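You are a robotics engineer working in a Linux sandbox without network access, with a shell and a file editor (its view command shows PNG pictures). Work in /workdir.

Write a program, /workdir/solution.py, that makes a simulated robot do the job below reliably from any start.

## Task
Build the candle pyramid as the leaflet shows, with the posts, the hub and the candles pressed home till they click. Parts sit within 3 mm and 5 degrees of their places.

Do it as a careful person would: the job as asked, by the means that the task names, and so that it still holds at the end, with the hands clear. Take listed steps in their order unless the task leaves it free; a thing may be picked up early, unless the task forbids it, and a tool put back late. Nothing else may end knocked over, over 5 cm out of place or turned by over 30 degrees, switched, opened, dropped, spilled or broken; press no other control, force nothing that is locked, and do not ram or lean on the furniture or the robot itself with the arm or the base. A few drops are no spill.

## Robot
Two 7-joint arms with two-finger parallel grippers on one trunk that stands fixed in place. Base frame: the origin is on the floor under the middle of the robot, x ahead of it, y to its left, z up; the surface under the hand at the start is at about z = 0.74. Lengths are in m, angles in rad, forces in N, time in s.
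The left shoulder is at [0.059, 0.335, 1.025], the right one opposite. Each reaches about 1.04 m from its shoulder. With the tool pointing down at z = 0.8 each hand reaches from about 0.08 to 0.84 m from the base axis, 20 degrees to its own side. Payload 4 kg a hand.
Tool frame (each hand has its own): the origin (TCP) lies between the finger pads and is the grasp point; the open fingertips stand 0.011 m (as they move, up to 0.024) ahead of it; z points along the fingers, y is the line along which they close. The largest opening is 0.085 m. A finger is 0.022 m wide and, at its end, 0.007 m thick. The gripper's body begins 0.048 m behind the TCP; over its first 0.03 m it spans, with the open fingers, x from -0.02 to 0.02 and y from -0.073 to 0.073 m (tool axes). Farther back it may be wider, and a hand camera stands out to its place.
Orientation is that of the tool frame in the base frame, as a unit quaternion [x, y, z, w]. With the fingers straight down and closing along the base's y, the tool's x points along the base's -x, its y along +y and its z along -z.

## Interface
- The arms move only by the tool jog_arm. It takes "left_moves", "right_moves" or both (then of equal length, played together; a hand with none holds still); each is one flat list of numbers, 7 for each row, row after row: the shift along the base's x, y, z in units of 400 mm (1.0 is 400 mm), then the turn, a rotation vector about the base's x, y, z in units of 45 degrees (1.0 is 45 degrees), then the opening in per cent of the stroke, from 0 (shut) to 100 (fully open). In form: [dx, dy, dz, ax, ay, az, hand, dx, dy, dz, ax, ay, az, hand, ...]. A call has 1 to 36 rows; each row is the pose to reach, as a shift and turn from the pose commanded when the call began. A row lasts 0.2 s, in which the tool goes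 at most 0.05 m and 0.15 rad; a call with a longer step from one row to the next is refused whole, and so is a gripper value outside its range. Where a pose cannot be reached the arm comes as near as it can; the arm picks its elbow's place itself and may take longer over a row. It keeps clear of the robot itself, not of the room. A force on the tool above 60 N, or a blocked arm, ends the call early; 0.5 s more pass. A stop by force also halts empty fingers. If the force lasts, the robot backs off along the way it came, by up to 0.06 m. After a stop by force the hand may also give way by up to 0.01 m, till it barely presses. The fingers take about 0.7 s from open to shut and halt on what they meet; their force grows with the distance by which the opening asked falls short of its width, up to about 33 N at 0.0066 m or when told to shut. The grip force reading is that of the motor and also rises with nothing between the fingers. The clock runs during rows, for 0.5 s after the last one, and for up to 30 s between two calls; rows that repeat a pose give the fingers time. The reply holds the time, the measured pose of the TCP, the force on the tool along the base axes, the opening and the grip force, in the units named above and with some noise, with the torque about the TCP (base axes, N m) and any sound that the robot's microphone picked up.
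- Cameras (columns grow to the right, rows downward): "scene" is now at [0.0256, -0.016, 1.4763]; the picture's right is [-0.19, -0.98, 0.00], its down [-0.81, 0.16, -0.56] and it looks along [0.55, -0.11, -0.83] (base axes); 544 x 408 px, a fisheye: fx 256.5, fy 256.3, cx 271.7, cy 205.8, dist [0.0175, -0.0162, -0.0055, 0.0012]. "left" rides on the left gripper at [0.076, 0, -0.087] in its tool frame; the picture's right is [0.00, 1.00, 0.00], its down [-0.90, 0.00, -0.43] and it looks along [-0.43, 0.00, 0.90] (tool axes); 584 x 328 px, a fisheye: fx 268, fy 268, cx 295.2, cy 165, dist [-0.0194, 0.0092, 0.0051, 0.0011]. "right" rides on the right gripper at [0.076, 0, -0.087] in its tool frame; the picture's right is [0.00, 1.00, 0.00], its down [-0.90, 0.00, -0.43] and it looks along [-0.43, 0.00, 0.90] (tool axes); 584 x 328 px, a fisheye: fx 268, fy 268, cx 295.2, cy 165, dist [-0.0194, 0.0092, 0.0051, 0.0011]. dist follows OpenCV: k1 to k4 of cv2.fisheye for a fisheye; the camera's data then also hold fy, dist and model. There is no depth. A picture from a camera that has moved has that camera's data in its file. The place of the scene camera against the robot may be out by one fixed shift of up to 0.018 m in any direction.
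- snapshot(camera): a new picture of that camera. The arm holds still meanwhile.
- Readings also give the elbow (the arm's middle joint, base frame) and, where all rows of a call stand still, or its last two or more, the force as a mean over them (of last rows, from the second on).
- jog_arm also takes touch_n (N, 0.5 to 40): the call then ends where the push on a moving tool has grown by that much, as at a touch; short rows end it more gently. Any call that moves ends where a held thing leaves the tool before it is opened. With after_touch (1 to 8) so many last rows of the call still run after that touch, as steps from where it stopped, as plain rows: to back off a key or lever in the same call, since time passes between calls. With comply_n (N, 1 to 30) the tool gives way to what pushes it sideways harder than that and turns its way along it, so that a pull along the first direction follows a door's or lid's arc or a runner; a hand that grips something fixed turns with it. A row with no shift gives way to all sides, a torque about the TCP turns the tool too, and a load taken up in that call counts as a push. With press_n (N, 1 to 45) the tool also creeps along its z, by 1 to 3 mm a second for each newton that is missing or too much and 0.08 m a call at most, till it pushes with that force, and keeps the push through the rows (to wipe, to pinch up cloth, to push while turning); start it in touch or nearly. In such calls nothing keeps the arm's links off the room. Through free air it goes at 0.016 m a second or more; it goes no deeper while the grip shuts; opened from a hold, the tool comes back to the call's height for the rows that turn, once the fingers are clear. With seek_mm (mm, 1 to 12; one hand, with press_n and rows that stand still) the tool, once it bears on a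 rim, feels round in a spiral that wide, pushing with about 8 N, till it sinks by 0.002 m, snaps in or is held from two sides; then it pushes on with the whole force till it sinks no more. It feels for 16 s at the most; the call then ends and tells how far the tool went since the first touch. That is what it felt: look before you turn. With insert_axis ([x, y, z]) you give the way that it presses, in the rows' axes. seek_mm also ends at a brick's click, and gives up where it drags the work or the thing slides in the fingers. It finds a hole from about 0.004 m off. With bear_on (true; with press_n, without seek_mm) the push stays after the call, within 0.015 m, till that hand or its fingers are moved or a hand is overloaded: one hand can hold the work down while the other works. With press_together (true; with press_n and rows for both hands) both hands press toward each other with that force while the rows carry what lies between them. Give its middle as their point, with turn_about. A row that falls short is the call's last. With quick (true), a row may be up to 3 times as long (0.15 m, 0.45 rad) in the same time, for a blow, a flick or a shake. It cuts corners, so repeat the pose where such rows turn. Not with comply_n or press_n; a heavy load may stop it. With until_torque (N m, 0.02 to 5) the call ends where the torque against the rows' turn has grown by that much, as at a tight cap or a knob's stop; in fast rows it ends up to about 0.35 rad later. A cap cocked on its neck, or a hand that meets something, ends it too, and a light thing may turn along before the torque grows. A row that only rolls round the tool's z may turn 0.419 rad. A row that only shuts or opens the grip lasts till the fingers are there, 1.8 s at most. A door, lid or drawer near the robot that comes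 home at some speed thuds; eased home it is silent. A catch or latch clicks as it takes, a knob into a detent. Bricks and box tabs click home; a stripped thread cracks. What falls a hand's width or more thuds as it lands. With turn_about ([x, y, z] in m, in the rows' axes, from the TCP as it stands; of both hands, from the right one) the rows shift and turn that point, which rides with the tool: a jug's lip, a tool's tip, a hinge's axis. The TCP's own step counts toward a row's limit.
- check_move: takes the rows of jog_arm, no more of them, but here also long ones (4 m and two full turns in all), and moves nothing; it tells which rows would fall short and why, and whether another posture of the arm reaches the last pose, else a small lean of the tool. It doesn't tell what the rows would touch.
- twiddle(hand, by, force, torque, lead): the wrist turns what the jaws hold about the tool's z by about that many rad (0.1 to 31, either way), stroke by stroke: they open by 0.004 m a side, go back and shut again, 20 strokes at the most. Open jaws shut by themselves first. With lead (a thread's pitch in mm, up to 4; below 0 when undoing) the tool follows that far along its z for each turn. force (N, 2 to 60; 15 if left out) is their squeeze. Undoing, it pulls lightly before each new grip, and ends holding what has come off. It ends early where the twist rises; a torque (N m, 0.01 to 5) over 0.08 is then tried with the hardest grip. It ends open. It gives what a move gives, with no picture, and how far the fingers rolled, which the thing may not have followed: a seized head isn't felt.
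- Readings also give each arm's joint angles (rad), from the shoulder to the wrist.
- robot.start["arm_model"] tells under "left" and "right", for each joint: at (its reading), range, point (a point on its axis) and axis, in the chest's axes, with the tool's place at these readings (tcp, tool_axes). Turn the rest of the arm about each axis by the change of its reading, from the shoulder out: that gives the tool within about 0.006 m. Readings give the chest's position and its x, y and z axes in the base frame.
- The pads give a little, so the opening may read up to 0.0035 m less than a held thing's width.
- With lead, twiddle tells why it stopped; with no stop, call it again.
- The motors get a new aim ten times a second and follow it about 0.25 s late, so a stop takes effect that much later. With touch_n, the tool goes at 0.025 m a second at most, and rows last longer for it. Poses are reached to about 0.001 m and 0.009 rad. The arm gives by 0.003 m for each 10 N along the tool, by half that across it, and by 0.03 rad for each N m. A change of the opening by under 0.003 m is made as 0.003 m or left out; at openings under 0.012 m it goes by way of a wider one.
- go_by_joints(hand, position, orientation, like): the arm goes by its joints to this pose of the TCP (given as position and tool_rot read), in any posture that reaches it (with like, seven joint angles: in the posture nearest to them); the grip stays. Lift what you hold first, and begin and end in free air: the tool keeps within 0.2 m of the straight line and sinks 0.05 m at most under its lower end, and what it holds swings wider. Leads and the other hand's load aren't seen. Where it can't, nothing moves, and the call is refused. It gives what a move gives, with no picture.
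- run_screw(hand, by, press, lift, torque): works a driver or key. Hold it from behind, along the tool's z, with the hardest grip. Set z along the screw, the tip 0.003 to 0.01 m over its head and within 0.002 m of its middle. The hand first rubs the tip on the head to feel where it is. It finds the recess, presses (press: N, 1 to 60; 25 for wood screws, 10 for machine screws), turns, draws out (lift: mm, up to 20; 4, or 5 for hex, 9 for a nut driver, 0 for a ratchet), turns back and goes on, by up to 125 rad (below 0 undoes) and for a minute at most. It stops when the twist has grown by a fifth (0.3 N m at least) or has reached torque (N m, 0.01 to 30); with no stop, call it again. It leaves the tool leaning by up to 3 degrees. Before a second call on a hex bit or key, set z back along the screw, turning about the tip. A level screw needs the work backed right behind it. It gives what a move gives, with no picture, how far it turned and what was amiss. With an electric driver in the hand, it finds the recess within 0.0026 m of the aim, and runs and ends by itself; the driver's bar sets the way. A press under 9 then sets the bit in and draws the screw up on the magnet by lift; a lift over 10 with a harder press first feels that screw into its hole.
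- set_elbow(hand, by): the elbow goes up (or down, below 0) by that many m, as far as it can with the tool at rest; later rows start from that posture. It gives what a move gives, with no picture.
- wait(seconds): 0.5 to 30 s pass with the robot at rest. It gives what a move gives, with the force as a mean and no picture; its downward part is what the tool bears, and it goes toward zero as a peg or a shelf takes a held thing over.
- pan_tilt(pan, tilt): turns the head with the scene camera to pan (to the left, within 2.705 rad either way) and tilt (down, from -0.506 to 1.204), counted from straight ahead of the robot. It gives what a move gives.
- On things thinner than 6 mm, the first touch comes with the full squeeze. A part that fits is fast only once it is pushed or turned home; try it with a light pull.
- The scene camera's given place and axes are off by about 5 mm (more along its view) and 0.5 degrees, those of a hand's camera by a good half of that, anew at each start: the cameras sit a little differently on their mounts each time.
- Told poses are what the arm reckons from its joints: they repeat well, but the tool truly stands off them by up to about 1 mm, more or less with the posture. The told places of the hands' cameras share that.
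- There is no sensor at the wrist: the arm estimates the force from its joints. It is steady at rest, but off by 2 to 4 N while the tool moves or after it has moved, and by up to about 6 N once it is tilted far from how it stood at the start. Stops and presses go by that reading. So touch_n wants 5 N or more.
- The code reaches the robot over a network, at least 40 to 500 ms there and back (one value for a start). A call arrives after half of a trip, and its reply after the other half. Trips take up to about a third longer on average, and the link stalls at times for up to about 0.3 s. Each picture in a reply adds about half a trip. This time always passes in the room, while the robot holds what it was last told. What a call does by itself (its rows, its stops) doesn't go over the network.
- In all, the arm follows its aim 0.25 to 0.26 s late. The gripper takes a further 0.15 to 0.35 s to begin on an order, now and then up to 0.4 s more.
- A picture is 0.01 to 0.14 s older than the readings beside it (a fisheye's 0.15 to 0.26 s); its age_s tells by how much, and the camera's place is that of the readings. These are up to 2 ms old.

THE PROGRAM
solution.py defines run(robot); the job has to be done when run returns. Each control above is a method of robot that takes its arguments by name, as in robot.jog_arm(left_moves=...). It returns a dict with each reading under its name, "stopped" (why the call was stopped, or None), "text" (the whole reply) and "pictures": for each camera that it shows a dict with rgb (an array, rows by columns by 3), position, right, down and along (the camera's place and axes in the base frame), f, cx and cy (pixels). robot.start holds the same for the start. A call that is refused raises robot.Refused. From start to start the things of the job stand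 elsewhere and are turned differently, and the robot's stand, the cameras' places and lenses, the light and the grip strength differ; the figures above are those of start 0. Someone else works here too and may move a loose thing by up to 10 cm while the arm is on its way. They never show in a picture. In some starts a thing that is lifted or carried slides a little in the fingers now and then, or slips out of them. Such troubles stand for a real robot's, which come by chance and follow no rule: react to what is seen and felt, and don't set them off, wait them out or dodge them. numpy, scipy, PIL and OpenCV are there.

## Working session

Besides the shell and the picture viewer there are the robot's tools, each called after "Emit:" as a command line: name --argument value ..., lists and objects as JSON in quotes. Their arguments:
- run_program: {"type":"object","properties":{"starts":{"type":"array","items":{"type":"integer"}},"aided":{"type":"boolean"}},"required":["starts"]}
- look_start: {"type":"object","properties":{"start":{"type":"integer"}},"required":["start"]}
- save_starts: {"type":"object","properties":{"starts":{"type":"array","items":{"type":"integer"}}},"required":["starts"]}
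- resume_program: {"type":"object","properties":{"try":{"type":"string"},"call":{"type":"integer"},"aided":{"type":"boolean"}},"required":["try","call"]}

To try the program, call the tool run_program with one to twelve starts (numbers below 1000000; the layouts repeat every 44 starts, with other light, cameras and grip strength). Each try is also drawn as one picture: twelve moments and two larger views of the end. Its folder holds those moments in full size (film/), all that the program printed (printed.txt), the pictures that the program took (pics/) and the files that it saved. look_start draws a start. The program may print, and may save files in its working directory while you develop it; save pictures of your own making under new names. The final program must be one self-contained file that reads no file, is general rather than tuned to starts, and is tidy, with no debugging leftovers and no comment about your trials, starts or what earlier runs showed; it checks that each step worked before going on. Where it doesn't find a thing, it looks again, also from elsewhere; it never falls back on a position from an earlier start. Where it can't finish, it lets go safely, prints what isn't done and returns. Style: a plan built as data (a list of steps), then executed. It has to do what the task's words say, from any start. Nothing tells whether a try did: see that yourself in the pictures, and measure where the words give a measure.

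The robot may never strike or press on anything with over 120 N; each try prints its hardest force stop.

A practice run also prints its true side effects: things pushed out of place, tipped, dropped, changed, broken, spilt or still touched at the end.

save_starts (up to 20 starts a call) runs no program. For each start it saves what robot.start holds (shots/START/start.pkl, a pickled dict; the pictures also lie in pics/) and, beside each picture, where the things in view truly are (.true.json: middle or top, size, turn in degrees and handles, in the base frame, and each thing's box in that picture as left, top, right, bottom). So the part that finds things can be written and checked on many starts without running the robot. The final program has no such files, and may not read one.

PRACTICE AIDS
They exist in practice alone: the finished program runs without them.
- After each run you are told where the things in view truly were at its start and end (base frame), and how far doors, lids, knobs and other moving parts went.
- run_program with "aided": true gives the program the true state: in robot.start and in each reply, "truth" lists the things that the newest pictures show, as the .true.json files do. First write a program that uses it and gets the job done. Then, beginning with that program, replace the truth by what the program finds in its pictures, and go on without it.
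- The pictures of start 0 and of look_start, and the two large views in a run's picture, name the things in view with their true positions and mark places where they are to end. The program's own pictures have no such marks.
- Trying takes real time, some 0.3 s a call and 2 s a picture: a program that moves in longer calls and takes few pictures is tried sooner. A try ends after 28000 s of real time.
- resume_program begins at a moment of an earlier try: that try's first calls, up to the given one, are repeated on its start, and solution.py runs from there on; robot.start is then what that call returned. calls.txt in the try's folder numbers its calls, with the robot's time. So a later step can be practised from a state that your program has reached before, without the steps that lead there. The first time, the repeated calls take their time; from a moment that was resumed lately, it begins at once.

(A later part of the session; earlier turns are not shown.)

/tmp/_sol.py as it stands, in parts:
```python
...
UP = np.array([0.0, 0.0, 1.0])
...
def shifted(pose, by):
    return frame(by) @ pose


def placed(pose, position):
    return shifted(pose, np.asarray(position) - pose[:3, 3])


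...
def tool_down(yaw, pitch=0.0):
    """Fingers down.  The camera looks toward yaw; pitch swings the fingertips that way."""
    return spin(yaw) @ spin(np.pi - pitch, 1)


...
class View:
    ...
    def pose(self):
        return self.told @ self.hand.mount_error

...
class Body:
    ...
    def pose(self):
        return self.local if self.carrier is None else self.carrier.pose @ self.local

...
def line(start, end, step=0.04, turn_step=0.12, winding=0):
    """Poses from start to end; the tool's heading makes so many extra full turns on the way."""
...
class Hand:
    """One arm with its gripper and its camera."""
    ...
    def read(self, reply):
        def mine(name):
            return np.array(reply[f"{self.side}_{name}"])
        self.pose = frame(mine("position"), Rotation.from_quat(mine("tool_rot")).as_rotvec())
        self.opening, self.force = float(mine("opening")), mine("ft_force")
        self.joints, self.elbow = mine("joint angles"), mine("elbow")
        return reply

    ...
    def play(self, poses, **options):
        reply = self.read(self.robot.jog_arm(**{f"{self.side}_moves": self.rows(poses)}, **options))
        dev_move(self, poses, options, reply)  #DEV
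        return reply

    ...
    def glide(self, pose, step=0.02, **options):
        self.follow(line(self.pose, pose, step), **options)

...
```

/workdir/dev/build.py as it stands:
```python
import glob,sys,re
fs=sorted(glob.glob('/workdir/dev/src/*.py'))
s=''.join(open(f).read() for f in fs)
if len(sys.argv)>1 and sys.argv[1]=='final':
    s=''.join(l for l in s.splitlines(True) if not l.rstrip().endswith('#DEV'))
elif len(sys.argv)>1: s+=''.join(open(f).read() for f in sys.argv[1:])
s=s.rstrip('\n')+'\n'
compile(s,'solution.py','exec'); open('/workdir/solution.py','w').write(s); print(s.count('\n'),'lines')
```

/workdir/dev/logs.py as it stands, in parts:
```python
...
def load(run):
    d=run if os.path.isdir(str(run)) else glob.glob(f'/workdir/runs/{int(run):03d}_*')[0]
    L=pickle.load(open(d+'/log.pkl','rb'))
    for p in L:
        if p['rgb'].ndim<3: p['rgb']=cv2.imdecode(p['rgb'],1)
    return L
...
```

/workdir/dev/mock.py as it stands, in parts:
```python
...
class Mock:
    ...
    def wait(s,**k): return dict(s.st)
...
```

```bash
cd /workdir; grep -v " mv " runs/011*/printed.txt | cut -c1-230 | sed -n 1,200p
```

```text
[4] view 0 10 0
[8] view -60 0 0
[11] view 0 0 0
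[17] view 0 0 0
[21] view 0 10 0
[26] cal base [0.4 1.  0. ][ 0.  -0.3  0.6] sup 0.80 0.67 2320 sd [0.  0.  0.  0.1 0.1 0.2]
[26] mount [4.  0.2 3.8][ 0.   0.1 -0. ]
[36] view 0 0 0
[40] view 0 0 0
[44] view 0 0 0
[48] view 0 0 0
[53] view 0 0 0
[57] cal base [-0.3 -1.  -0. ][-0.1  0.1 -0.7] sup 0.79 0.64 2334 sd [0.  0.  0.  0.1 0.1 0.2]
[57] mount [-2.6 -2.7 -0.3][-0.1 -0.1  0.2]
[57] plan spindle 2.39 left pitch 30 open 30.00
[78] pre spindle [-1.2 -0.3  0.1][-0.1  0.2 -0.2] sup 0.83 0.40 469 sd [0.2 0.2 0.3 0.1 0.1 0.3]
[100] host base [-0.2  0.1  0.1][-0.   0.   0.7] sup 0.84 0.70 214 sd [0.2 0.1 0.2 0.  0.  0.1]
[100] held spindle [-0.6 -0.7  1.1][-0.2  0.   0.1] sup 0.79 0.37 417 sd [0.5 0.1 0.4 0.1 0.2 0.2]
[101] host base [ 0.2 -0.2  0.1][-0. -0.  0.] sup 0.83 0.72 238 sd [0.2 0.1 0.2 0.  0.  0.1]
[101] held spindle [ 0.1 -0.4  0.5][-0.  -0.   0.1] sup 0.80 0.39 425 sd [0.5 0.1 0.4 0.1 0.2 0.2]
[107] TOUCH spindle [-0.4  0.5  1.1][0.2 0.  0. ]
[111] TRUTH [([0.597, -0.113, 0.849], -113.0, 0, [0.748, 0.951])] model [ 597.7 -113.   748.2][-112.3   -0.     0.3]
[111] view -15 0 0
[114] view -90 0 0
[116] spindle [-0.1  1.2 -0.6][-0.1  0.5 -0.2] 0.80
[116] plan tree 2.69 right pitch 30 open 42.00
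[132] pre tree [-0.3  0.5  0.9][ 0.1  0.  -0. ] sup 0.69 0.53 123 sd [0.7 0.1 0.5 0.2 0.2 0. ]
[145] host spindle [ 0.2 -0.1  0.7][ 0.6 -0.3 -0.5] sup 0.73 0.42 313 sd [0.1 0.3 0.2 0.2 0.1 0.2]
[145] held tree [0.  0.7 0.3][-0.  -0.5 -0. ] sup 0.74 0.29 115 sd [0.4 0.1 0.6 0.3 0.8 0.4]
[146] host spindle [-0.3 -0.2 -0.4][-0.1  0.1  0.1] sup 0.72 0.43 249 sd [0.1 0.3 0.2 0.2 0.1 0.3]
[146] held tree [-0.4  0.1 -0.1][0.1 0.4 0. ] sup 0.71 0.31 117 sd [0.5 0.1 0.6 0.3 0.9 0.4]
[151] TOUCH tree [-0.9  0.2 -0.2][-0.1  0.2  0. ]
[155] TRUTH [([0.567, -0.101, 0.802], 5.0, 3, [0.772, 0.833]), ([0.382, 0.122, 0.77], -101.0, 0, [0.74, 0.8])] model [ 568.9 -100.2  773.9][-22.4   0.1   0.2]
[155] turn 112.92 0.00
[182] TRUTH [([0.598, -0.115, 0.85], -1.0, 1, [0.747, 0.952])] [ 597.4 -112.1  747.9][-0.   0.2 -0.1]
[182] plan tree 2.53 right pitch 30 open 42.00
[190] pre tree [ 0.5  0.4 -0.3][ 0.  0. -0.] sup 0.79 0.62 123 sd [0.5 0.5 0.5 0.2 0.2 0. ]
[203] host spindle [ 0.6 -0.1  0.1][ 1.3 -0.1 -1.1] sup 0.72 0.39 274 sd [0.3 0.2 0.2 0.1 0.2 0.2]
[203] held tree [-0.2  0.9  0.9][ 0.5 -0.1 -0.1] sup 0.68 0.27 119 sd [0.5 0.1 0.6 0.3 0.9 0.4]
[204] host spindle [-0.  -0.   0.2][ 0.3 -0.1 -0.1] sup 0.73 0.46 229 sd [0.3 0.2 0.2 0.1 0.2 0.3]
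[204] held tree [-0.5  0.2  0.6][-0.1 -0.5 -0. ] sup 0.69 0.28 117 sd [0.5 0.1 0.6 0.3 0.9 0.4]
[209] TOUCH tree [-0.3 -0.   0.3][-0.5  0.   0. ]
[212] TRUTH [([0.595, -0.145, 0.803], 117.0, 3, [0.773, 0.834]), ([0.569, -0.098, 0.803], -86.0, 3, [0.772, 0.834])] model [571.5 -96.9 774.6][15.  -0.3  1.4]
[212] elbow 0.02 0.00
[212] turn 121.20 0.00
[241] TRUTH [([0.601, -0.111, 0.849], 119.0, 2, [0.746, 0.953])] [ 598.  -112.3  748.2][120.    0.1   1.5]
[241] plan snowman 2.47 right pitch 30 open 40.00
[246] pre snowman [0.5 0.1 0. ][-0.1 -0.   0. ] sup 0.86 0.63 144 sd [0.5 0.2 0.4 0.2 0.2 0. ]
[262] host spindle [-0.4 -0.7 -0.4][-0.2  0.6 -1.1] sup 0.72 0.39 238 sd [0.3 0.2 0.2 0.2 0.2 0.3]
[262] held snowman [-0.2  0.4 -1.4][ 0.4  0.4 -0.1] sup 0.75 0.30 122 sd [0.5 0.1 0.5 0.3 0.6 0.4]
[264] host spindle [-0.1  0.3  0.4][ 0.1  0.1 -0.2] sup 0.73 0.48 210 sd [0.3 0.2 0.2 0.2 0.2 0.3]
[264] held snowman [0.2 0.2 0.4][ 0.1  0.2 -0. ] sup 0.76 0.32 123 sd [0.4 0.1 0.6 0.3 0.6 0.4]
[269] TOUCH snowman [-0.4  0.8 -1.3][-0.1  0.3 -0. ]
[273] TRUTH [([0.57, -0.095, 0.804], 116.0, 3, [0.772, 0.836])] model [571.9 -96.2 774.9][134.8  -0.8   2. ]
[273] plan post 1.78 left pitch 15 open 42.00
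[287] pre post [0.1 2.2 1. ][ 0.4 -0.1 -0. ] sup 0.77 0.26 192 sd [0.3 0.5 0.7 0.2 0.2 0. ]
[299] host base [ 0.1  1.  -0. ][0.  0.  0.2] sup 0.79 0.66 412 sd [0.1 0.1 0.2 0.  0.  0.1]
[299] held post [-0.6 -0.6 -0.2][-0.3  0.3  0. ] sup 0.72 0.38 174 sd [0.5 0.1 0.6 0.1 0.2 0.5]
[301] host base [-0.2 -0.3  0. ][-0.   0.  -0.2] sup 0.78 0.66 396 sd [0.1 0.1 0.1 0.  0.  0.1]
[301] held post [-0.3 -0.7  0.3][-0.2  0.   0. ] sup 0.78 0.40 173 sd [0.5 0.1 0.6 0.1 0.2 0.5]
[306] TOUCH post [ 0.1 -0.6  2.2][ 0.   0.3 -0. ]
[308] PRESS 8 [ 0.6 -0.5  2. ][-0.  -0.1  0. ]
[310] PRESS 12 [ 0.6 -0.8  1.9][-0.1 -0.1 -0. ]
[312] PRESS 16 [ 1.1 -1.   1.1][-0.3 -0.1 -0. ]
[316] TRUTH [([0.588, -0.046, 0.834], -51.0, 0, [0.751, 0.916]), ([0.61, 0.215, 0.827], -90.0, 0, [0.745, 0.91])] model [587.7 -45.  751. ][38.6 -0.1 -0.2]
[316] plan post 3.06 right pitch 30 open 42.00
[333] pre post [-0.6  0.8  0.8][ 0.2 -0.2 -0. ] sup 0.86 0.54 194 sd [0.5 0.2 0.6 0.1 0.3 0. ]
[356] host base [-0.4 -0.8 -0.1][ 0.  -0.  -0.5] sup 0.77 0.61 379 sd [0.1 0.1 0.1 0.  0.  0.1]
[356] held post [ 0.4  0.6 -0.5][ 0.7 -0.1  0.1] sup 0.82 0.37 177 sd [0.5 0.1 0.5 0.2 0.3 0.4]
[357] host base [ 0.3 -0.1 -0.1][ 0.   0.  -0.2] sup 0.77 0.58 369 sd [0.1 0.1 0.1 0.  0.  0.1]
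[357] held post [0.3 0.2 0.3][0.2 0.  0. ] sup 0.81 0.52 176 sd [0.5 0.1 0.6 0.2 0.3 0.4]
[363] TOUCH post [0.4 0.3 2.4][-0.   0.2 -0. ]
[364] PRESS 8 [1.1 0.6 2.2][ 0.1 -0.1  0. ]
[366] PRESS 12 [1.7 0.8 2.1][ 0.1 -0.2  0. ]
[368] PRESS 16 [2.3 0.8 2. ][ 0.2 -0.4  0. ]
[370] PRESS 20 [2.8 1.1 1.6][ 0.3 -0.3  0. ]
[372] PRESS 25 [ 3.5 -0.9  0.7][ 0.3 -0.6  0. ]
[376] TRUTH [([0.588, -0.046, 0.834], -51.0, 0, [0.751, 0.916]), ([0.607, -0.18, 0.834], 9.0, 0, [0.751, 0.916])] model [ 606.4 -180.7  751.1][98.5  0.1 -0.2]
[376] plan beam 2.86 right pitch 0 open 48.00
[385] pre beam [-0.2 -0.   0.6][-0.  -0.  -0.7] sup 0.95 0.83 180 sd [0.1 0.2 0.3 0.2 0.2 0.1]
[399] host base [0.6 0.4 0.1][-0. -0.  0.] sup 0.58 0.44 726 sd [0.1 0.1 0.2 0.  0.  0.1]
[399] held beam [ 0.3  0.3 -0. ][-0.1 -0.1  0.1] sup 0.88 0.71 150 sd [0.1 0.1 0.2 0.4 0.3 0.1]
[405] TOUCH beam [-0.  -0.2 52.3][-0.1  0.   0.2]
[408] TRUTH [] model [ 597.6 -112.6  899.1][97.6  0.1 -0.2]
[408] plan candle 1.81 left pitch 15 open 36.00
[423] pre candle [-0.5 -0.2  0. ][ 0.   0.3 -0. ] sup 0.89 0.65 71 sd [0.5 1.3 0.8 0.9 0.4 0. ]
[444] host base [1.  0.5 0.1][0.  0.  0.6] sup 0.77 0.59 272 sd [0.1 0.1 0.1 0.  0.  0.1]
[444] held candle [-0.2 -0.5  0.8][-0.2  0.3  0. ] sup 0.87 0.59 65 sd [0.9 0.2 0.9 0.2 0.7 0.5]
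[445] host base [0.1 0.2 0.2][-0.  0.  0.] sup 0.71 0.52 243 sd [0.1 0.1 0.1 0.  0.  0.1]
[445] held candle [-0.4 -0.1  0.3][-0.1  0.2  0. ] sup 0.87 0.54 64 sd [0.9 0.2 0.9 0.2 0.7 0.5]
[449] TOUCH candle [-0.3 -0.2 12.9][0.  0.1 0. ]
[451] PRESS 8 [-0.9 -0.3  7.4][ 0.2 -0.   0. ]
[453] PRESS 12 [-0.8 -0.3  4.3][0.2 0.1 0. ]
[455] PRESS 16 [-0.7 -0.3  4.2][0.2 0.1 0. ]
[457] PRESS 20 [-0.7 -0.5  3.3][-0.1  0.1 -0. ]
[461] TRUTH [] model [530.1 -75.8 764.2][127.8   0.2  -0.1]
[461] plan candle 2.05 left pitch 15 open 36.00
[472] pre candle [-0.2  1.2  0. ][ 0.   0.4 -0. ] sup 0.88 0.67 72 sd [0.5 1.3 0.8 0.9 0.4 0. ]
[495] host base [-1.6  0.1  0.2][0.  0.  0.3] sup 0.76 0.54 255 sd [0.1 0.1 0.1 0.  0.  0.1]
[495] held candle [-1.1  0.4  0.7][ 0.4  1.1 -0. ] sup 0.73 0.43 64 sd [0.9 0.2 0.9 0.2 0.8 0.5]
[497] host base [0.5 0.1 0.1][-0.  0. -0.] sup 0.71 0.51 205 sd [0.1 0.1 0.2 0.  0.  0.1]
[497] held candle [ 1.  -0.3 -0.4][-0.   0.2  0. ] sup 0.70 0.36 64 sd [0.9 0.2 0.9 0.2 0.8 0.5]
[502] TOUCH candle [ 0.4 -0.4  2.4][0.  0.1 0. ]
[504] PRESS 8 [ 0.5 -0.6  2.2][-0.1 -0.2  0. ]
[505] PRESS 12 [ 0.6 -0.5  2.1][ 0.  -0.2  0. ]
[507] PRESS 16 [ 1.8 -0.3  0.9][ 0.  -0.2  0. ]
[511] TRUTH [] model [ 542.5 -166.6  764.7][98.3  0.1 -0.1]
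[511] plan candle 8.16 right pitch 15 open 36.00
[529] pre candle [ 0.5  2.8 -0.4][ 0.1 -0.2  0. ] sup 0.83 0.77 72 sd [0.3 1.3 0.9 0.9 0.4 0. ]
[544] host base [-0.5 -1.5 -0.2][ 0.   0.  -1.1] sup 0.69 0.55 248 sd [0.1 0.1 0.2 0.  0.  0.1]
[544] held candle [-0.4 -0.2  0.3][-0.2 -0.3  0. ] sup 0.75 0.50 70 sd [0.9 0.2 0.9 0.2 0.8 0.5]
[546] host base [0.1 0.5 0.1][ 0. -0. -0.] sup 0.71 0.52 230 sd [0.1 0.1 0.1 0.  0.  0.1]
[546] held candle [-0.   0.1  0.7][-0.1 -0.1 -0. ] sup 0.83 0.52 65 sd [0.9 0.1 0.9 0.2 0.7 0.5]
[551] TOUCH candle [-0.3 -0.1  2.6][-0.3  0.1 -0. ]
[553] PRESS 8 [0.2 0.1 2.4][-0.3  0.1 -0. ]
[555] PRESS 12 [0.5 0.1 2.5][-0.3  0.1 -0. ]
[556] PRESS 16 [ 0.6 -0.1  1.5][-0.3  0.1 -0. ]
[561] TRUTH [] model [ 666.3 -150.2  765. ][68.5  0.  -0.2]
[561] plan candle 7.85 right pitch 0 open 36.00
[569] pre candle [ 0.7  3.3 -0.2][0.1 0.2 0. ] sup 0.89 0.82 63 sd [0.8 0.8 0.9 0.7 0.7 0. ]
[581] host base [ 0.2 -0.6 -0. ][-0.  -0.   0.5] sup 0.77 0.52 206 sd [0.1 0.1 0.2 0.  0.  0.1]
[581] held candle [ 0.7 -0.1 -0.3][ 0.1 -0.3 -0. ] sup 0.72 0.43 67 sd [0.9 0.2 1.  0.2 0.6 0.5]
[582] host base [-0.   0.2 -0. ][-0.   0.   0.1] sup 0.70 0.44 199 sd [0.1 0.2 0.2 0.  0.  0.1]
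[582] held candle [ 0.4  0.2 -0.1][ 0.4 -0.6 -0. ] sup 0.77 0.41 77 sd [0.9 0.2 0.9 0.2 0.6 0.5]
[587] TOUCH candle [0.4 0.  2.5][ 0.   0.2 -0. ]
[589] PRESS 8 [ 0.7 -0.   2.3][-0. -0. -0.]
[591] PRESS 12 [ 0.9 -0.   2.2][-0. -0. -0.]
[593] PRESS 16 [ 0.9 -0.   1.2][ 0.1 -0.1  0. ]
[598] TRUTH [] model [654.1 -59.1 764.7][-7.8 -0.2 -0.1]
[598] plan hub 1.52 right pitch 0 open 38.00
[603] pre hub [ 0.4 -0.3 -0.8][ 0.  -0.  -0.6] sup 0.81 0.74 282 sd [0.1 0.1 0.3 0.2 0.2 0.2]
[618] host base [ 0.5 -0.1  0. ][-0.  -0.  -0.3] sup 0.77 0.43 387 sd [0.1 0.2 0.2 0.  0.  0.2]
[618] held hub [ 0.5 -0.   0.6][ 0.2 -0.4  0.1] sup 0.84 0.69 208 sd [0.2 0.1 0.2 0.2 0.3 0.2]
[624] TOUCH hub [ 1.1  0.7 11.8][-0. -0.  0.]
[626] PRESS 8 [ 1.4  0.6 11.7][ 0.3 -0.2  0. ]
[627] PRESS 12 [ 1.   1.6 11.7][ 0.3 -0.3  0. ]
[629] PRESS 16 [ 1.1  1.8 11.6][ 0.4 -0.4  0. ]
[631] PRESS 20 [ 1.8  2.8 11.4][ 0.5 -0.5  0. ]
[633] PRESS 25 [ 2.6  3.1 11.4][ 0.8 -0.7  0. ]
[637] TRUTH [] model [ 597.9 -113.1  939.2][157.9   0.2   0. ]
[637] plan vane 2.94 right pitch 0 open 34.00
[637] plan vane 2.94 right pitch 0 open 34.00
[645] pre vane [ 1.1 -0.1  0.4][-0.7  1.2 -0.2] sup 0.79 0.40 503 sd [0.1 0.1 0.2 0.4 0.4 0.1]
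[662] host hub [-2.1  1.2 -0.8][-0.   0.   2.7] sup 0.40 0.04 96 sd [0.5 0.3 0.7 0.6 0.6 1.1]
[662] held vane [-0.3  0.3  0.1][ 0.2  0.5 -0.3] sup 0.82 0.62 145 sd [0.2 0.1 0.2 0.3 0.4 0.1]
[663] host hub [-1.1  0.2 -0.1][ 0.  -0.1  0.7] sup 0.34 0.00 100 sd [0.6 0.3 0.8 0.7 0.6 1.2]
[663] held vane [ 0.   0.1 -0.1][ 0.   0.1 -0. ] sup 0.81 0.59 157 sd [0.2 0.1 0.2 0.3 0.4 0.1]
[669] TOUCH vane [-0.6 -0.4 -8.1][-0.1 -0.1 -0.1]
[672] TRUTH [] model [ 568.1 -102.8  956.4][161.4   0.2  -0. ]
[672] plan vane 2.60 right pitch -12 open 26.00
[672] plan vane 2.60 right pitch -12 open 26.00
[672] elbow 0.05 0.01
[687] pre vane [-0.5 -0.9  0.7][ 1.1  0.5 -0.1] sup 0.75 0.48 433 sd [0.2 0.1 0.3 0.4 0.4 0.2]
[700] host hub [ 0.5  0.4 -2.1][ 0.3  0.  -0.6] sup 0.46 0.14 219 sd [0.2 0.2 0.5 0.6 0.6 0.3]
[700] held vane [ 0.  -0.1 -0.7][ 0.2 -0.2 -0.2] sup 0.83 0.53 53 sd [0.5 0.2 0.7 0.4 0.7 0.4]
[701] host hub [ 0.   1.3 -0.9][ 0.  -0.  -4.4] sup 0.38 0.12 207 sd [0.2 0.2 0.5 0.6 0.6 0.4]
[701] held vane [-0.1 -0.1 -0.5][-0.5  0.6  0. ] sup 0.85 0.57 45 sd [0.6 0.2 0.7 0.4 0.8 0.4]
[707] TOUCH vane [-0.1  0.1 -7.3][ 0.2 -0.1 -0.2]
[711] TRUTH [] model [ 572.6 -126.8  953.3][-143.6    0.4   -0. ]
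[711] plan vane 2.69 right pitch -12 open 26.00
[711] plan vane 2.69 right pitch -12 open 26.00
[722] pre vane [ 1.  -0.3 -0.1][-0.2  0.3 -0.8] sup 0.84 0.56 413 sd [0.1 0.1 0.3 0.3 0.4 0.2]
[735] host hub [ 0.3 -0.9  0. ][-0.   0.1  4.6] sup 0.48 0.12 192 sd [0.2 0.2 0.5 0.6 0.6 0.5]
[735] held vane [ 0.5 -0.4 -1.4][-2.3 -0.3 -0.3] sup 0.72 0.30 54 sd [0.6 0.2 0.8 0.4 0.8 0.4]
[736] host hub [-1.  -1.   0.8][-0.1 -0.1  0.6] sup 0.32 0.08 172 sd [0.3 0.2 0.6 0.6 0.6 0.6]
[736] held vane [-0.2  0.2  0.2][ 1.3  0.3 -0.2] sup 0.64 0.39 55 sd [0.6 0.2 0.8 0.4 0.8 0.4]
[742] TOUCH vane [ 0.2 -0.1 -8.5][-0.4 -0.2 -0.3]
[746] TRUTH [] model [ 600.1 -139.4  954.3][-78.4   0.    0.2]
[746] plan vane 2.85 right pitch 24 open 26.00
[746] plan vane 2.85 right pitch 24 open 26.00
[755] pre vane [ 0.8 -0.3 -0.5][-0.1  0.4 -0.6] sup 0.83 0.60 600 sd [0.1 0.2 0.2 0.1 0.3 0.1]
[776] host hub [-0.9 -0.6 -0.3][-0.1 -0.  -1.4] sup 0.24 0.04 181 sd [0.2 0.3 0.5 0.6 0.6 0.6]
[776] held vane [ 0.5 -1.4 -0.3][ 1.   0.  -0.2] sup 0.48 0.22 128 sd [0.4 0.2 0.7 0.4 0.3 0.3]
[777] host hub [ 0.8 -0.5  1.2][0.5 0.1 2.3] sup 0.25 0.04 181 sd [0.2 0.3 0.5 0.5 0.5 0.5]
[777] held vane [ 0.2 -0.7  0.7][ 0.3 -0.4 -0.1] sup 0.55 0.25 128 sd [0.4 0.1 0.7 0.3 0.3 0.3]
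[783] TOUCH vane [-0.1 -0.4 -8.1][-0.2 -0.1  0.2]
[787] TRUTH [] model [588.2 -85.8 955.4][102.6  -0.4  -0.2]
[787] turn 60.00 0.04
[804] TRUTH [] [ 594.4 -113.   937. ][-137.4   -0.    -0.5]
[804] plan vane 8.33 right pitch 24 open 26.00
Traceback (most recent call last):
  File "solution.py", line 936, in run
    try: go(robot)
         ~~^^^^^^^
  File "solution.py", line 981, in go
    place(s,p,hub,seats,False,hubf)
    ~~~~~^^^^^^^^^^^^^^^^^^^^^^^^^^
  File "solution.py", line 902, in place
    k=KINDS[part.name]; hand,j,goal=pick(s,part,[host.pose@x for x in seats]); seat=seats.pop(j)
                                    ~~~~^^^^^^^^^^^^^^^^^^^^^^^^^^^^^^^^^^^^^
  File "solution.py", line 889, in pick
    hand.glide(pre@frame((0,0.04,-0.02))); V.append(hand.look()); hand.glide(pre@frame((0,-0.04,-0.02))); V.append(hand.look())
                                                                  ~~~~~~~~~~^^^^^^^^^^^^^^^^^^^^^^^^^^^^
  File "solution.py", line 704, in glide
    self.follow(line(self.pose, pose, step), **options)
    ~~~~~~~~~~~^^^^^^^^^^^^^^^^^^^^^^^^^^^^^^^^^^^^^^^^
```

View /workdir/runs/011_start0/film.png

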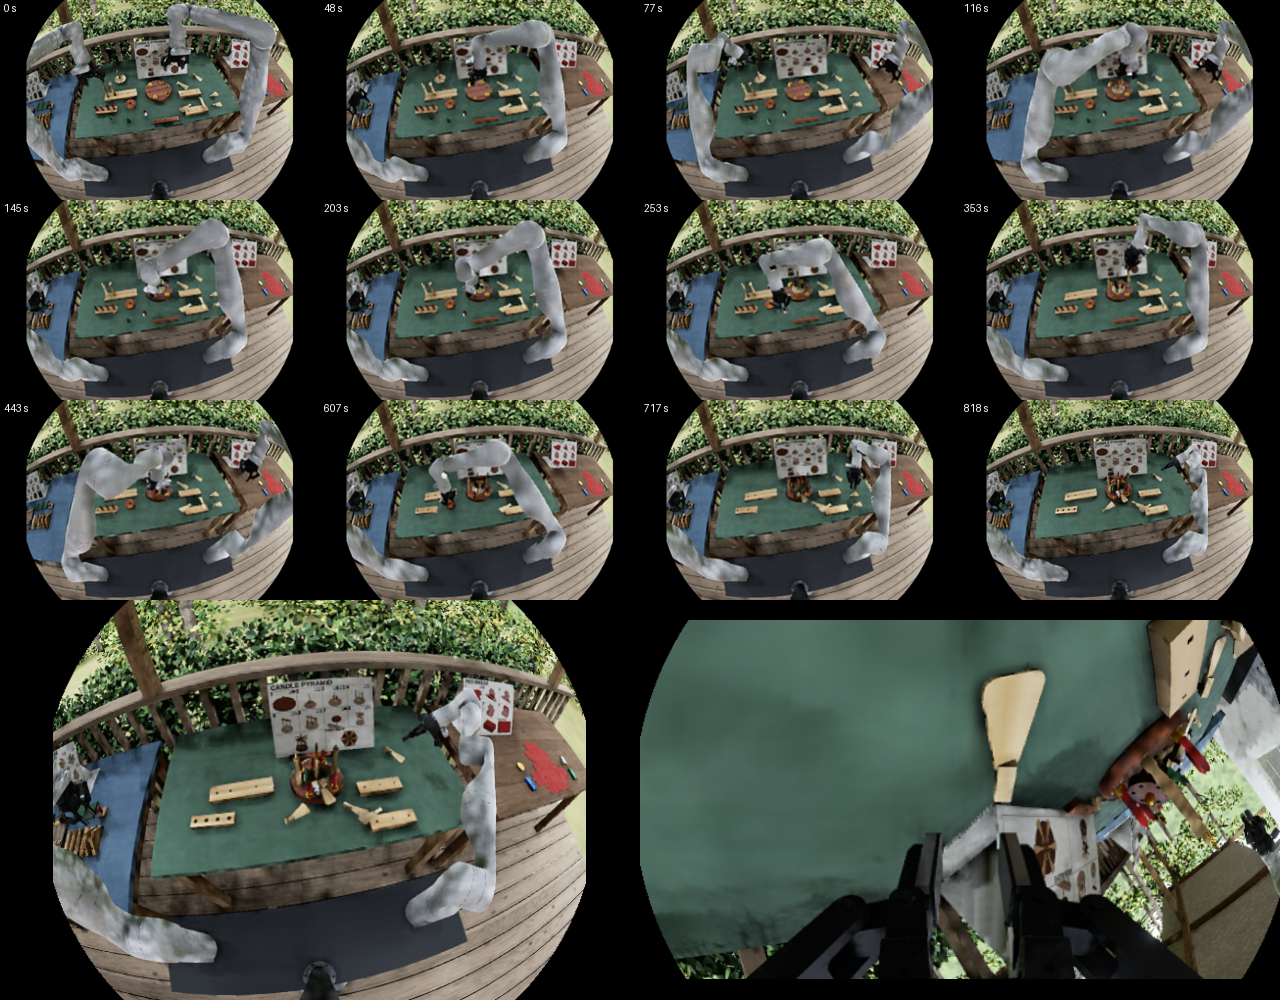

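```bash
cd /workdir; grep -E "press_n|heard" runs/011*/printed.txt | sed "s/'insert_axis': \[0, 0, -1\]//" | cut -c1-200; cd dev; python3 logs.py 11; python3 - <<'E'
from logs import *
L=load(11)
for i,p in enumerate(L):
    print(i,len(p['truth'] or []),end='; ')
E
```

```text
[308]    mv l 6 [587.5 -45.2 903. ] err [-0.5  0.2 -0.2][-0.1 -0.4  0.1] w 19.60 F [-0.3  0.2  7.7] {'press_n': 8, } 
[310]    mv l 6 [587.7 -45.3 902.9] err [ 0.2 -0.1 -0.1][-0.1  0.1 -0. ] w 19.60 F [-0.7  0.5 11.7] {'press_n': 12, } 
[312]    mv l 6 [588.1 -45.  902.1] err [ 0.4  0.3 -0.8][-0.2 -0.  -0.1] w 19.60 F [-1.   1.8 16.1] {'press_n': 16, }  heard: snap
[364]    mv r 6 [ 606.2 -178.6  903.4] err [ 0.1  0.  -0.2][ 0.1 -0.2 -0.1] w 19.60 F [-0.3  0.2  8. ] {'press_n': 8, } 
[366]    mv r 6 [ 606.4 -178.5  903.3] err [ 0.2  0.1 -0.1][ 0.  -0.2 -0. ] w 19.60 F [ 0.   1.  11.7] {'press_n': 12, } 
[368]    mv r 6 [ 606.6 -178.6  903.2] err [ 0.2 -0.1 -0.1][ 0.  -0.2 -0. ] w 19.60 F [-0.5  0.7 15.7] {'press_n': 16, } 
[370]    mv r 6 [ 607.2 -178.7  902.8] err [ 0.6 -0.1 -0.4][0.2 0.  0.1] w 19.60 F [-0.8  0.8 19.9] {'press_n': 20, } 
[372]    mv r 6 [ 607.3 -180.6  901.9] err [ 0.1 -1.9 -0.9][-0.1 -0.2 -0.1] w 19.60 F [-2.6 -3.1 25.2] {'press_n': 25, }  heard: snap
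[451]    mv l 6 [529.1 -76.  838.5] err [-0.7 -0.3 -5.5][ 0.1 -0.1  0. ] w 14.10 F [-0.5 -1.3  3.4] {'press_n': 8, } 
[453]    mv l 6 [529.3 -76.  835.4] err [ 0.2  0.  -3.1][-0.   0.1  0. ] w 14.10 F [-3.4  0.8 12. ] {'press_n': 12, } 
[455]    mv l 6 [529.4 -76.  835.3] err [ 0.1  0.  -0.1][0. 0. 0.] w 14.10 F [-4.7  2.3 16. ] {'press_n': 16, } 
[457]    mv l 6 [529.4 -75.9 834.4] err [ 0.   0.1 -0.9][-0.2 -0.   0.1] w 14.10 F [-7.7  4.3 20.4] {'press_n': 20, }  heard: snap
[504]    mv l 6 [ 541.2 -166.7  834.6] err [-0.1  0.  -0.2][-0.1 -0.2 -0. ] w 14.10 F [-1.4  1.3  8.2] {'press_n': 8, } 
[505]    mv l 6 [ 541.3 -166.8  834.5] err [ 0.1 -0.1 -0.1][ 0.1 -0.   0. ] w 14.10 F [-3.2  2.8 11.6] {'press_n': 12, } 
[507]    mv l 6 [ 542.5 -166.6  833.3] err [ 1.2  0.2 -1.2][0. 0. 0.] w 14.10 F [-1.   1.9 13.5] {'press_n': 16, }  heard: snap
[553]    mv r 6 [ 667.4 -149.8  834.4] err [ 0.5  0.2 -0.2][0. 0. 0.] w 14.10 F [-0.9 -0.6  9. ] {'press_n': 8, } 
[555]    mv r 6 [ 667.7 -149.8  834.5] err [0.3 0.  0.1][0. 0. 0.] w 14.10 F [-2.  -0.6 12. ] {'press_n': 12, } 
[556]    mv r 6 [ 667.8 -150.   833.5] err [ 0.1 -0.2 -1. ][0. 0. 0.] w 14.10 F [-3.7 -1.8 16.3] {'press_n': 16, }  heard: snap
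[589]    mv r 6 [654.6 -58.5 835.5] err [ 0.   0.  -0.2][-0.  -0.3  0. ] w 14.10 F [-0.1 -0.6  7. ] {'press_n': 8, } 
[591]    mv r 6 [654.8 -58.5 835.4] err [ 0.2  0.  -0.1][0. 0. 0.] w 14.10 F [-1.5 -1.4 12.3] {'press_n': 12, } 
[593]    mv r 6 [654.7 -58.7 834.4] err [-0.1 -0.2 -1. ][ 0.1 -0.1 -0.1] w 14.10 F [-3.3 -2.4 16. ] {'press_n': 16, }  heard: snap
[626]    mv r 6 [ 598.9 -112.5  992.8] err [ 0.2 -0.3 -0.1][ 0.3 -0.2  0. ] w 17.70 F [1.9 1.1 7.7] {'press_n': 8, } 
[627]    mv r 6 [ 598.4 -111.5  992.8] err [-0.5  1.   0. ][ 0.  -0.1 -0. ] w 17.70 F [ 2.1  1.3 11.9] {'press_n': 12, } 
[629]    mv r 6 [ 598.4 -111.4  992.7] err [ 0.   0.1 -0.1][ 0.1 -0.1  0. ] w 17.70 F [ 1.   2.2 15.7] {'press_n': 16, } 
[631]    mv r 6 [ 599.1 -110.5  992.5] err [ 0.7  0.9 -0.2][ 0.1 -0.1  0.1] w 17.70 F [ 1.   2.  18.7] {'press_n': 20, } 
[633]    mv r 6 [ 599.7 -110.4  992.5] err [0.6 0.1 0. ][ 0.3 -0.2 -0.1] w 17.70 F [ 0.2  2.  25.3] {'press_n': 25, } 
[636]    mv r 4 [ 598.3 -112.6 1034.6] err [ -1.5  -2.  -17.8][-0.8  0.6  0.1] w 26.00 F [ 0.9 -0.3 -0.4]   heard: thud
[670]    mv r 2 [555.  -99.2 975.1] err [0.  0.1 0.1][0. 0. 0.] w 22.00 F [0.8 1.5 2.6]   heard: thud
[708]    mv r 2 [ 561.4 -134.8  973.7] err [-0.3 -0.2 -0.2][0.  0.3 0. ] w 22.00 F [ 1.   1.2 -0.2]   heard: thud
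[(0, 'l', ''), (1, 'l', ''), (2, 'l', ''), (3, 'l', ''), (4, 'l', 'cal base'), (5, 'r', ''), (6, 'r', ''), (7, 'r', ''), (8, 'r', ''), (9, 'r', 'cal base'), (10, 'l', 'pre spindle'), (11, 'l', 'held spindle'), (12, 'l', 'held spindle'), (13, 'l', 'after spindle'), (14, 'l', ''), (15, 'l', ''), (16, 'r', 'pre tree'), (17, 'r', 'held tree'), (18, 'r', 'held tree'), (19, 'r', 'after tree'), (20, 'r', ''), (21, 'r', 'pre tree'), (22, 'r', 'held tree'), (23, 'r', 'held tree'), (24, 'r', 'after tree'), (25, 'r', ''), (26, 'r', 'pre snowman'), (27, 'r', 'held snowman'), (28, 'r', 'held snowman'), (29, 'r', 'after snowman'), (30, 'l', 'pre post'), (31, 'l', 'held post'), (32, 'l', 'held post'), (33, 'l', 'after post'), (34, 'r', 'pre post'), (35, 'r', 'held post'), (36, 'r', 'held post'), (37, 'r', 'after post'), (38, 'r', 'pre beam'), (39, 'r', ''), (40, 'r', 'held beam'), (41, 'r', 'after beam'), (42, 'l', 'pre candle'), (43, 'l', 'held candle'), (44, 'l', 'held candle'), (45, 'l', 'after candle'), (46, 'l', 'pre candle'), (47, 'l', 'held candle'), (48, 'l', 'held candle'), (49, 'l', 'after candle'), (50, 'r', 'pre candle'), (51, 'r', 'held candle'), (52, 'r', 'held candle'), (53, 'r', 'after candle'), (54, 'r', 'pre candle'), (55, 'r', 'held candle'), (56, 'r', 'held candle'), (57, 'r', 'after candle'), (58, 'r', 'pre hub'), (59, 'r', ''), (60, 'r', 'held hub'), (61, 'r', 'after hub'), (62, 'r', ''), (63, 'r', ''), (64, 'r', 'pre vane'), (65, 'r', 'held vane'), (66, 'r', 'held vane'), (67, 'r', 'after vane'), (68, 'r', ''), (69, 'r', ''), (70, 'r', 'pre vane'), (71, 'r', 'held vane'), (72, 'r', 'held vane'), (73, 'r', 'after vane'), (74, 'r', ''), (75, 'r', ''), (76, 'r', 'pre vane'), (77, 'r', 'held vane'), (78, 'r', 'held vane'), (79, 'r', 'after vane'), (80, 'r', ''), (81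, 'r', ''), (82, 'r', 'pre vane'), (83, 'r', 'held vane'), (84, 'r', 'held vane'), (85, 'r', 'after vane'), (86, 'r', ''), (87, 'r', ''), (88, 'r', '')]
0 16; 1 16; 2 16; 3 16; 4 16; 5 16; 6 16; 7 16; 8 16; 9 16; 10 16; 11 16; 12 16; 13 16; 14 16; 15 16; 16 16; 17 16; 18 16; 19 16; 20 16; 21 16; 22 16; 23 16; 24 16; 25 16; 26 16; 27 16; 28 16; 29 16; 30 16; 31 16; 32 16; 33 16; 34 16; 35 16; 36 16; 37 16; 38 16; 39 16; 40 16; 41 0; 42 0; 43 0; 44 0; 45 0; 46 0; 47 0; 48 0; 49 0; 50 0; 51 0; 52 0; 53 0; 54 0; 55 0; 56 0; 57 0; 58 0; 59 0; 60 0; 61 0; 62 0; 63 0; 64 0; 65 0; 66 0; 67 0; 68 0; 69 0; 70 0; 71 0; 72 0; 73 0; 74 0; 75 0; 76 0; 77 0; 78 0; 79 0; 80 0; 81 0; 82 0; 83 0; 84 0; 85 0; 86 0; 87 0; 88 0; 
```

```bash
cd /workdir/dev; python3 logs.py 11 1.5 39:all:0,0,584,328 40:raw 41:raw 60:raw
```

```text
(no output)
```

View /workdir/v/a.png

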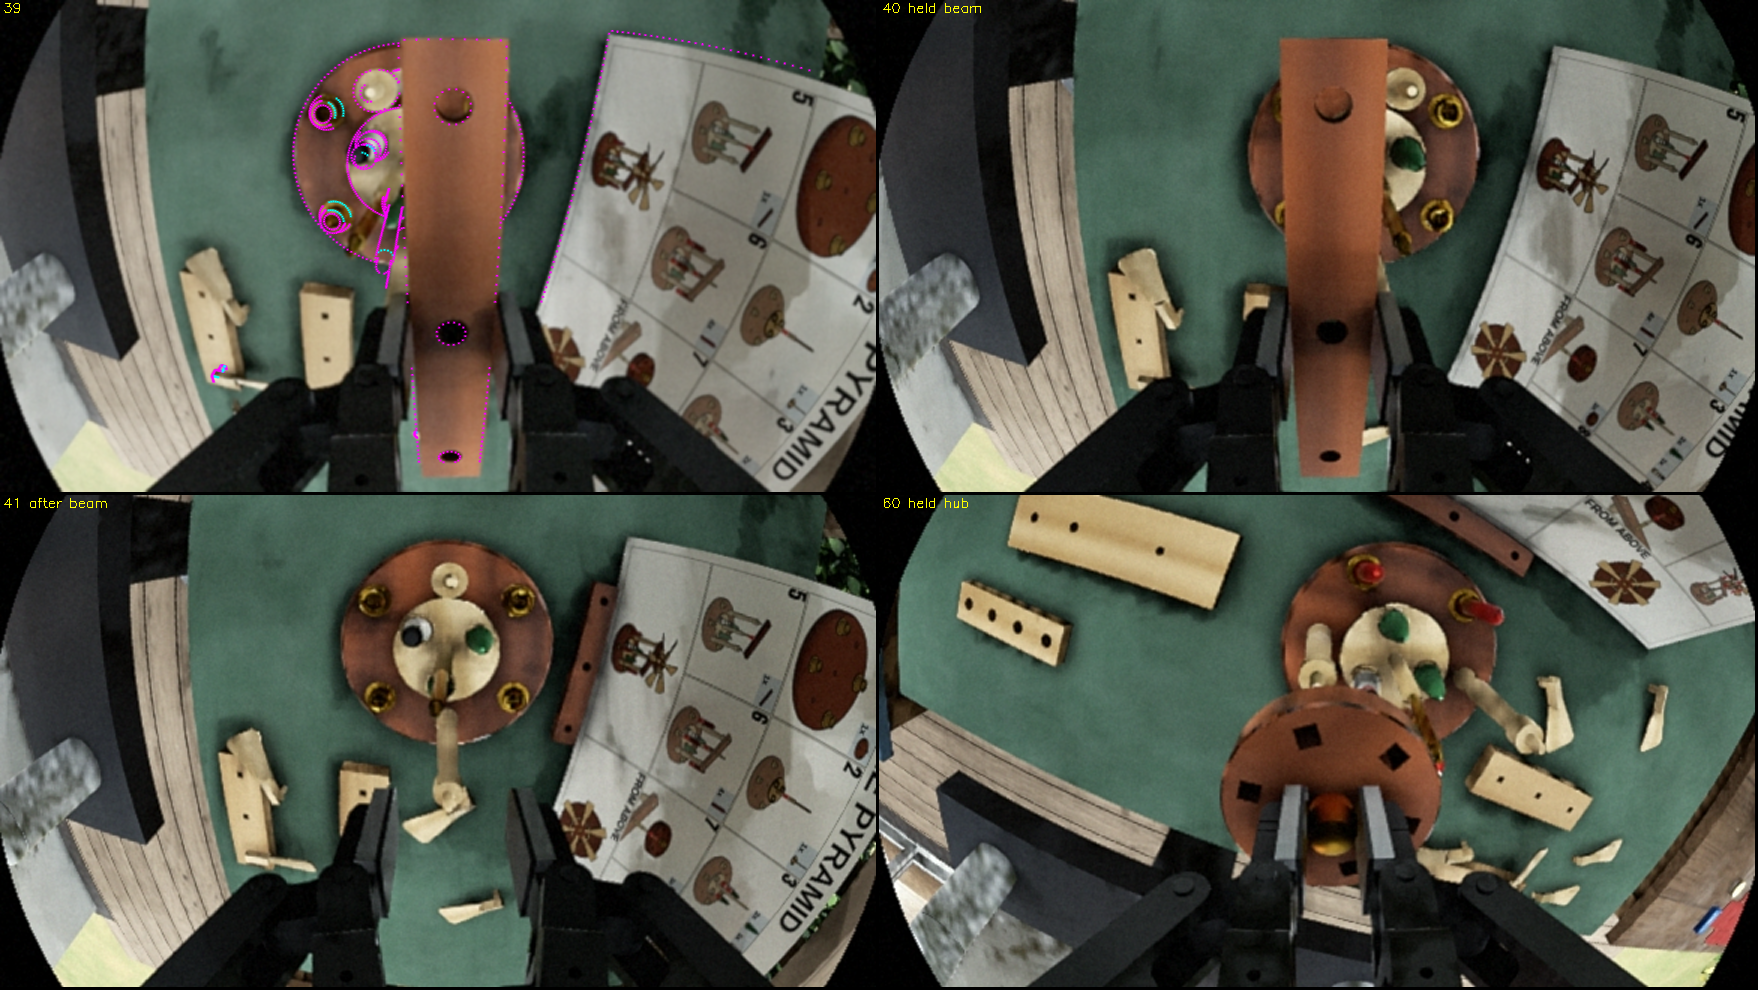

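```bash
cd /workdir; ls -la --time-style=full-iso runs/011*/ | head -12; grep -nE "^\[(37[2-6]|63[3-7]|31[2-6])\]" runs/011*/printed.txt | cut -c1-220; grep -n "" runs/011*/calls.txt | sed -n '/ 63[0-9]\./p' | cut -c1-250 | head; head -5 runs/011*/calls.txt | cut -c1-200
```

```text
total 29532
drwxr-xr-x  4 agent agent     4096 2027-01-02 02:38:32.197783085 +0000 .
drwxr-xr-x 12 agent agent     4096 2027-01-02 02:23:54.489746065 +0000 ..
-rw-r--r--  1 agent agent     8484 1970-01-01 00:00:00.000000000 +0000 calls.txt
drwxr-xr-x  2 agent agent     4096 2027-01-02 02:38:31.977783076 +0000 film
-rw-r--r--  1 agent agent  1723920 1970-01-01 00:00:00.000000000 +0000 film.png
-rw-r--r--  1 agent agent 28365990 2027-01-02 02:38:10.169782156 +0000 log.pkl
drwxr-xr-x  2 agent agent    12288 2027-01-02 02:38:08.491590190 +0000 pics
-rw-r--r--  1 agent agent    53625 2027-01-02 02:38:10.173782156 +0000 printed.txt
-rw-r--r--  1 agent agent    49064 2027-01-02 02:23:54.507251503 +0000 solution.py
178:[312]    mv l 6 [588.1 -45.  902.1] err [ 0.4  0.3 -0.8][-0.2 -0.  -0.1] w 19.60 F [-1.   1.8 16.1] {'press_n': 16, 'insert_axis': [0, 0, -1]}  heard: snap
179:[312] PRESS 16 [ 1.1 -1.   1.1][-0.3 -0.1 -0. ]
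180:[313]    mv l 2 [588.1 -44.9 902. ] err [ 0.   0.1 -0.1][-0.   0.   0.2] w 30.40 F [ 0.5 -0.1  1.1]  
181:[314]    mv l 3 [587.2 -44.5 951.2] err [ -0.9   0.4 -10.8][ 0.7 -0.1 -0.1] w 30.40 F [ 0.  -0.3 -0.8]  
182:[316]    mv l 3 [588.4 -44.9 961.8] err [ 0.3  0.  -0.2][-0. -0.  0.] w 30.40 F [ 0.3 -1.6  0.9]  
183:[316] TRUTH [([0.588, -0.046, 0.834], -51.0, 0, [0.751, 0.916]), ([0.61, 0.215, 0.827], -90.0, 0, [0.745, 0.91])] model [587.7 -45.  751. ][38.6 -0.1 -0.2]
184:[316] plan post 3.06 right pitch 30 open 42.00
215:[372]    mv r 6 [ 607.3 -180.6  901.9] err [ 0.1 -1.9 -0.9][-0.1 -0.2 -0.1] w 19.60 F [-2.6 -3.1 25.2] {'press_n': 25, 'insert_axis': [0, 0, -1]}  heard: snap
216:[372] PRESS 25 [ 3.5 -0.9  0.7][ 0.3 -0.6  0. ]
217:[374]    mv r 2 [ 608.1 -180.7  901.8] err [ 0.8 -0.1 -0.1][-0.   0.2  0. ] w 30.00 F [1.2 0.8 0. ]  
218:[375]    mv r 3 [ 605.  -178.9  946.6] err [ -3.1   1.8 -15.2][-0.1 -0.1 -0. ] w 30.00 F [ 0.7  1.  -1. ]  
219:[376]    mv r 3 [ 608.3 -181.5  960.7] err [ 0.2 -0.8 -1.1][ 0.   0.3 -0.1] w 30.00 F [0.4 0.1 0.5]  
220:[376] TRUTH [([0.588, -0.046, 0.834], -51.0, 0, [0.751, 0.916]), ([0.607, -0.18, 0.834], 9.0, 0, [0.751, 0.916])] model [ 606.4 -180.7  751.1][98.5  0.1 -0.2]
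221:[376] plan beam 2.86 right pitch 0 open 48.00
393:[633]    mv r 6 [ 599.7 -110.4  992.5] err [0.6 0.1 0. ][ 0.3 -0.2 -0.1] w 17.70 F [ 0.2  2.  25.3] {'press_n': 25, 'insert_axis': [0, 0, -1]} 
394:[633] PRESS 25 [ 2.6  3.1 11.4][ 0.8 -0.7  0. ]
395:[635]    mv r 2 [ 599.8 -110.6  992.4] err [ 0.1 -0.2 -0.1][0. 0. 0.] w 26.00 F [1.  1.2 2.2]  
396:[636]    mv r 4 [ 598.3 -112.6 1034.6] err [ -1.5  -2.  -17.8][-0.8  0.6  0.1] w 26.00 F [ 0.9 -0.3 -0.4]   heard: thud
397:[637]    mv r 3 [ 599.3 -110.9 1052.9] err [-0.5 -0.3  0.5][ 0.1  0.  -0.1] w 26.00 F [ 1.4 -0.1 -1.2]  
398:[637] TRUTH [] model [ 597.9 -113.1  939.2][157.9   0.2   0. ]
399:[637] plan vane 2.94 right pitch 0 open 34.00
400:[637] plan vane 2.94 right pitch 0 open 34.00
316:316 630.9 s jog_arm
317:317 632.7 s jog_arm
318:318 634.6 s jog_arm
319:319 636.0 s jog_arm
320:320 637.1 s jog_arm
321:321 637.2 s snapshot
1 4.1 s jog_arm
2 8.2 s jog_arm
3 8.2 s snapshot
4 10.8 s jog_arm
5 10.9 s snapshot
```

```bash
cd /workdir/dev; cat > e4.py <<'E'

def run(robot):
    t0=time.time()
    h=Hand(robot,'left'); h.grip=0.0
    goal=placed(tool_down(0,0),(0.30,0.46,0.80))
    h.glide(placed(goal,(0.30,0.46,1.0)),0.04); h.glide(goal,0.04)
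    h.play(line(h.pose,shifted(h.pose,-UP*0.05),0.002),touch_n=6)
    for trial in range(4):
        r=h.play([h.pose]*6,press_n=25,insert_axis=[0,0,-1]); 
        if trial==0: print(r['text'])
        if trial==0: h.play([h.pose]*2); h.play([shifted(h.pose,UP*0.003)]*3); h.play([shifted(h.pose,UP*0.003)]*3)
        if trial==1: h.play([shifted(h.pose,UP*0.02*k) for k in (1,2,3)]); h.play([h.pose]*3); h.play([shifted(h.pose,UP*0.003)]*3)
        if trial==2: h.grip=0.02; h.play([h.pose]*2); h.play([shifted(h.pose,UP*0.002*k) for k in (1,2,3,4,4)]); h.play([shifted(h.pose,UP*0.003)]*3); h.grip=0
        if trial==3:
            h.grip=0.02; h.play([h.pose]*2); r=h.play([shifted(h.pose,UP*0.02*k) for k in (1,2,3)]); print(r['text']); r=h.read(robot.wait(seconds=1)); print(h.pose[:3,3]); h.play([shifted(h.pose,UP*0.003)]*3); h.grip=0
        h.glide(placed(goal,(0.30,0.46,0.775))); h.play(line(h.pose,shifted(h.pose,-UP*0.02),0.002),touch_n=6)
    try: h.play([h.pose]*6,press_n=15,comply_n=2,insert_axis=[0,0,-1])
    except Exception as e: print('REF',e)
    h.play([shifted(h.pose,UP*0.02*k) for k in (1,2,3)])
    print('wall',t0,time.time())
E
python3 build.py e4.py
```

```text
841 lines
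```

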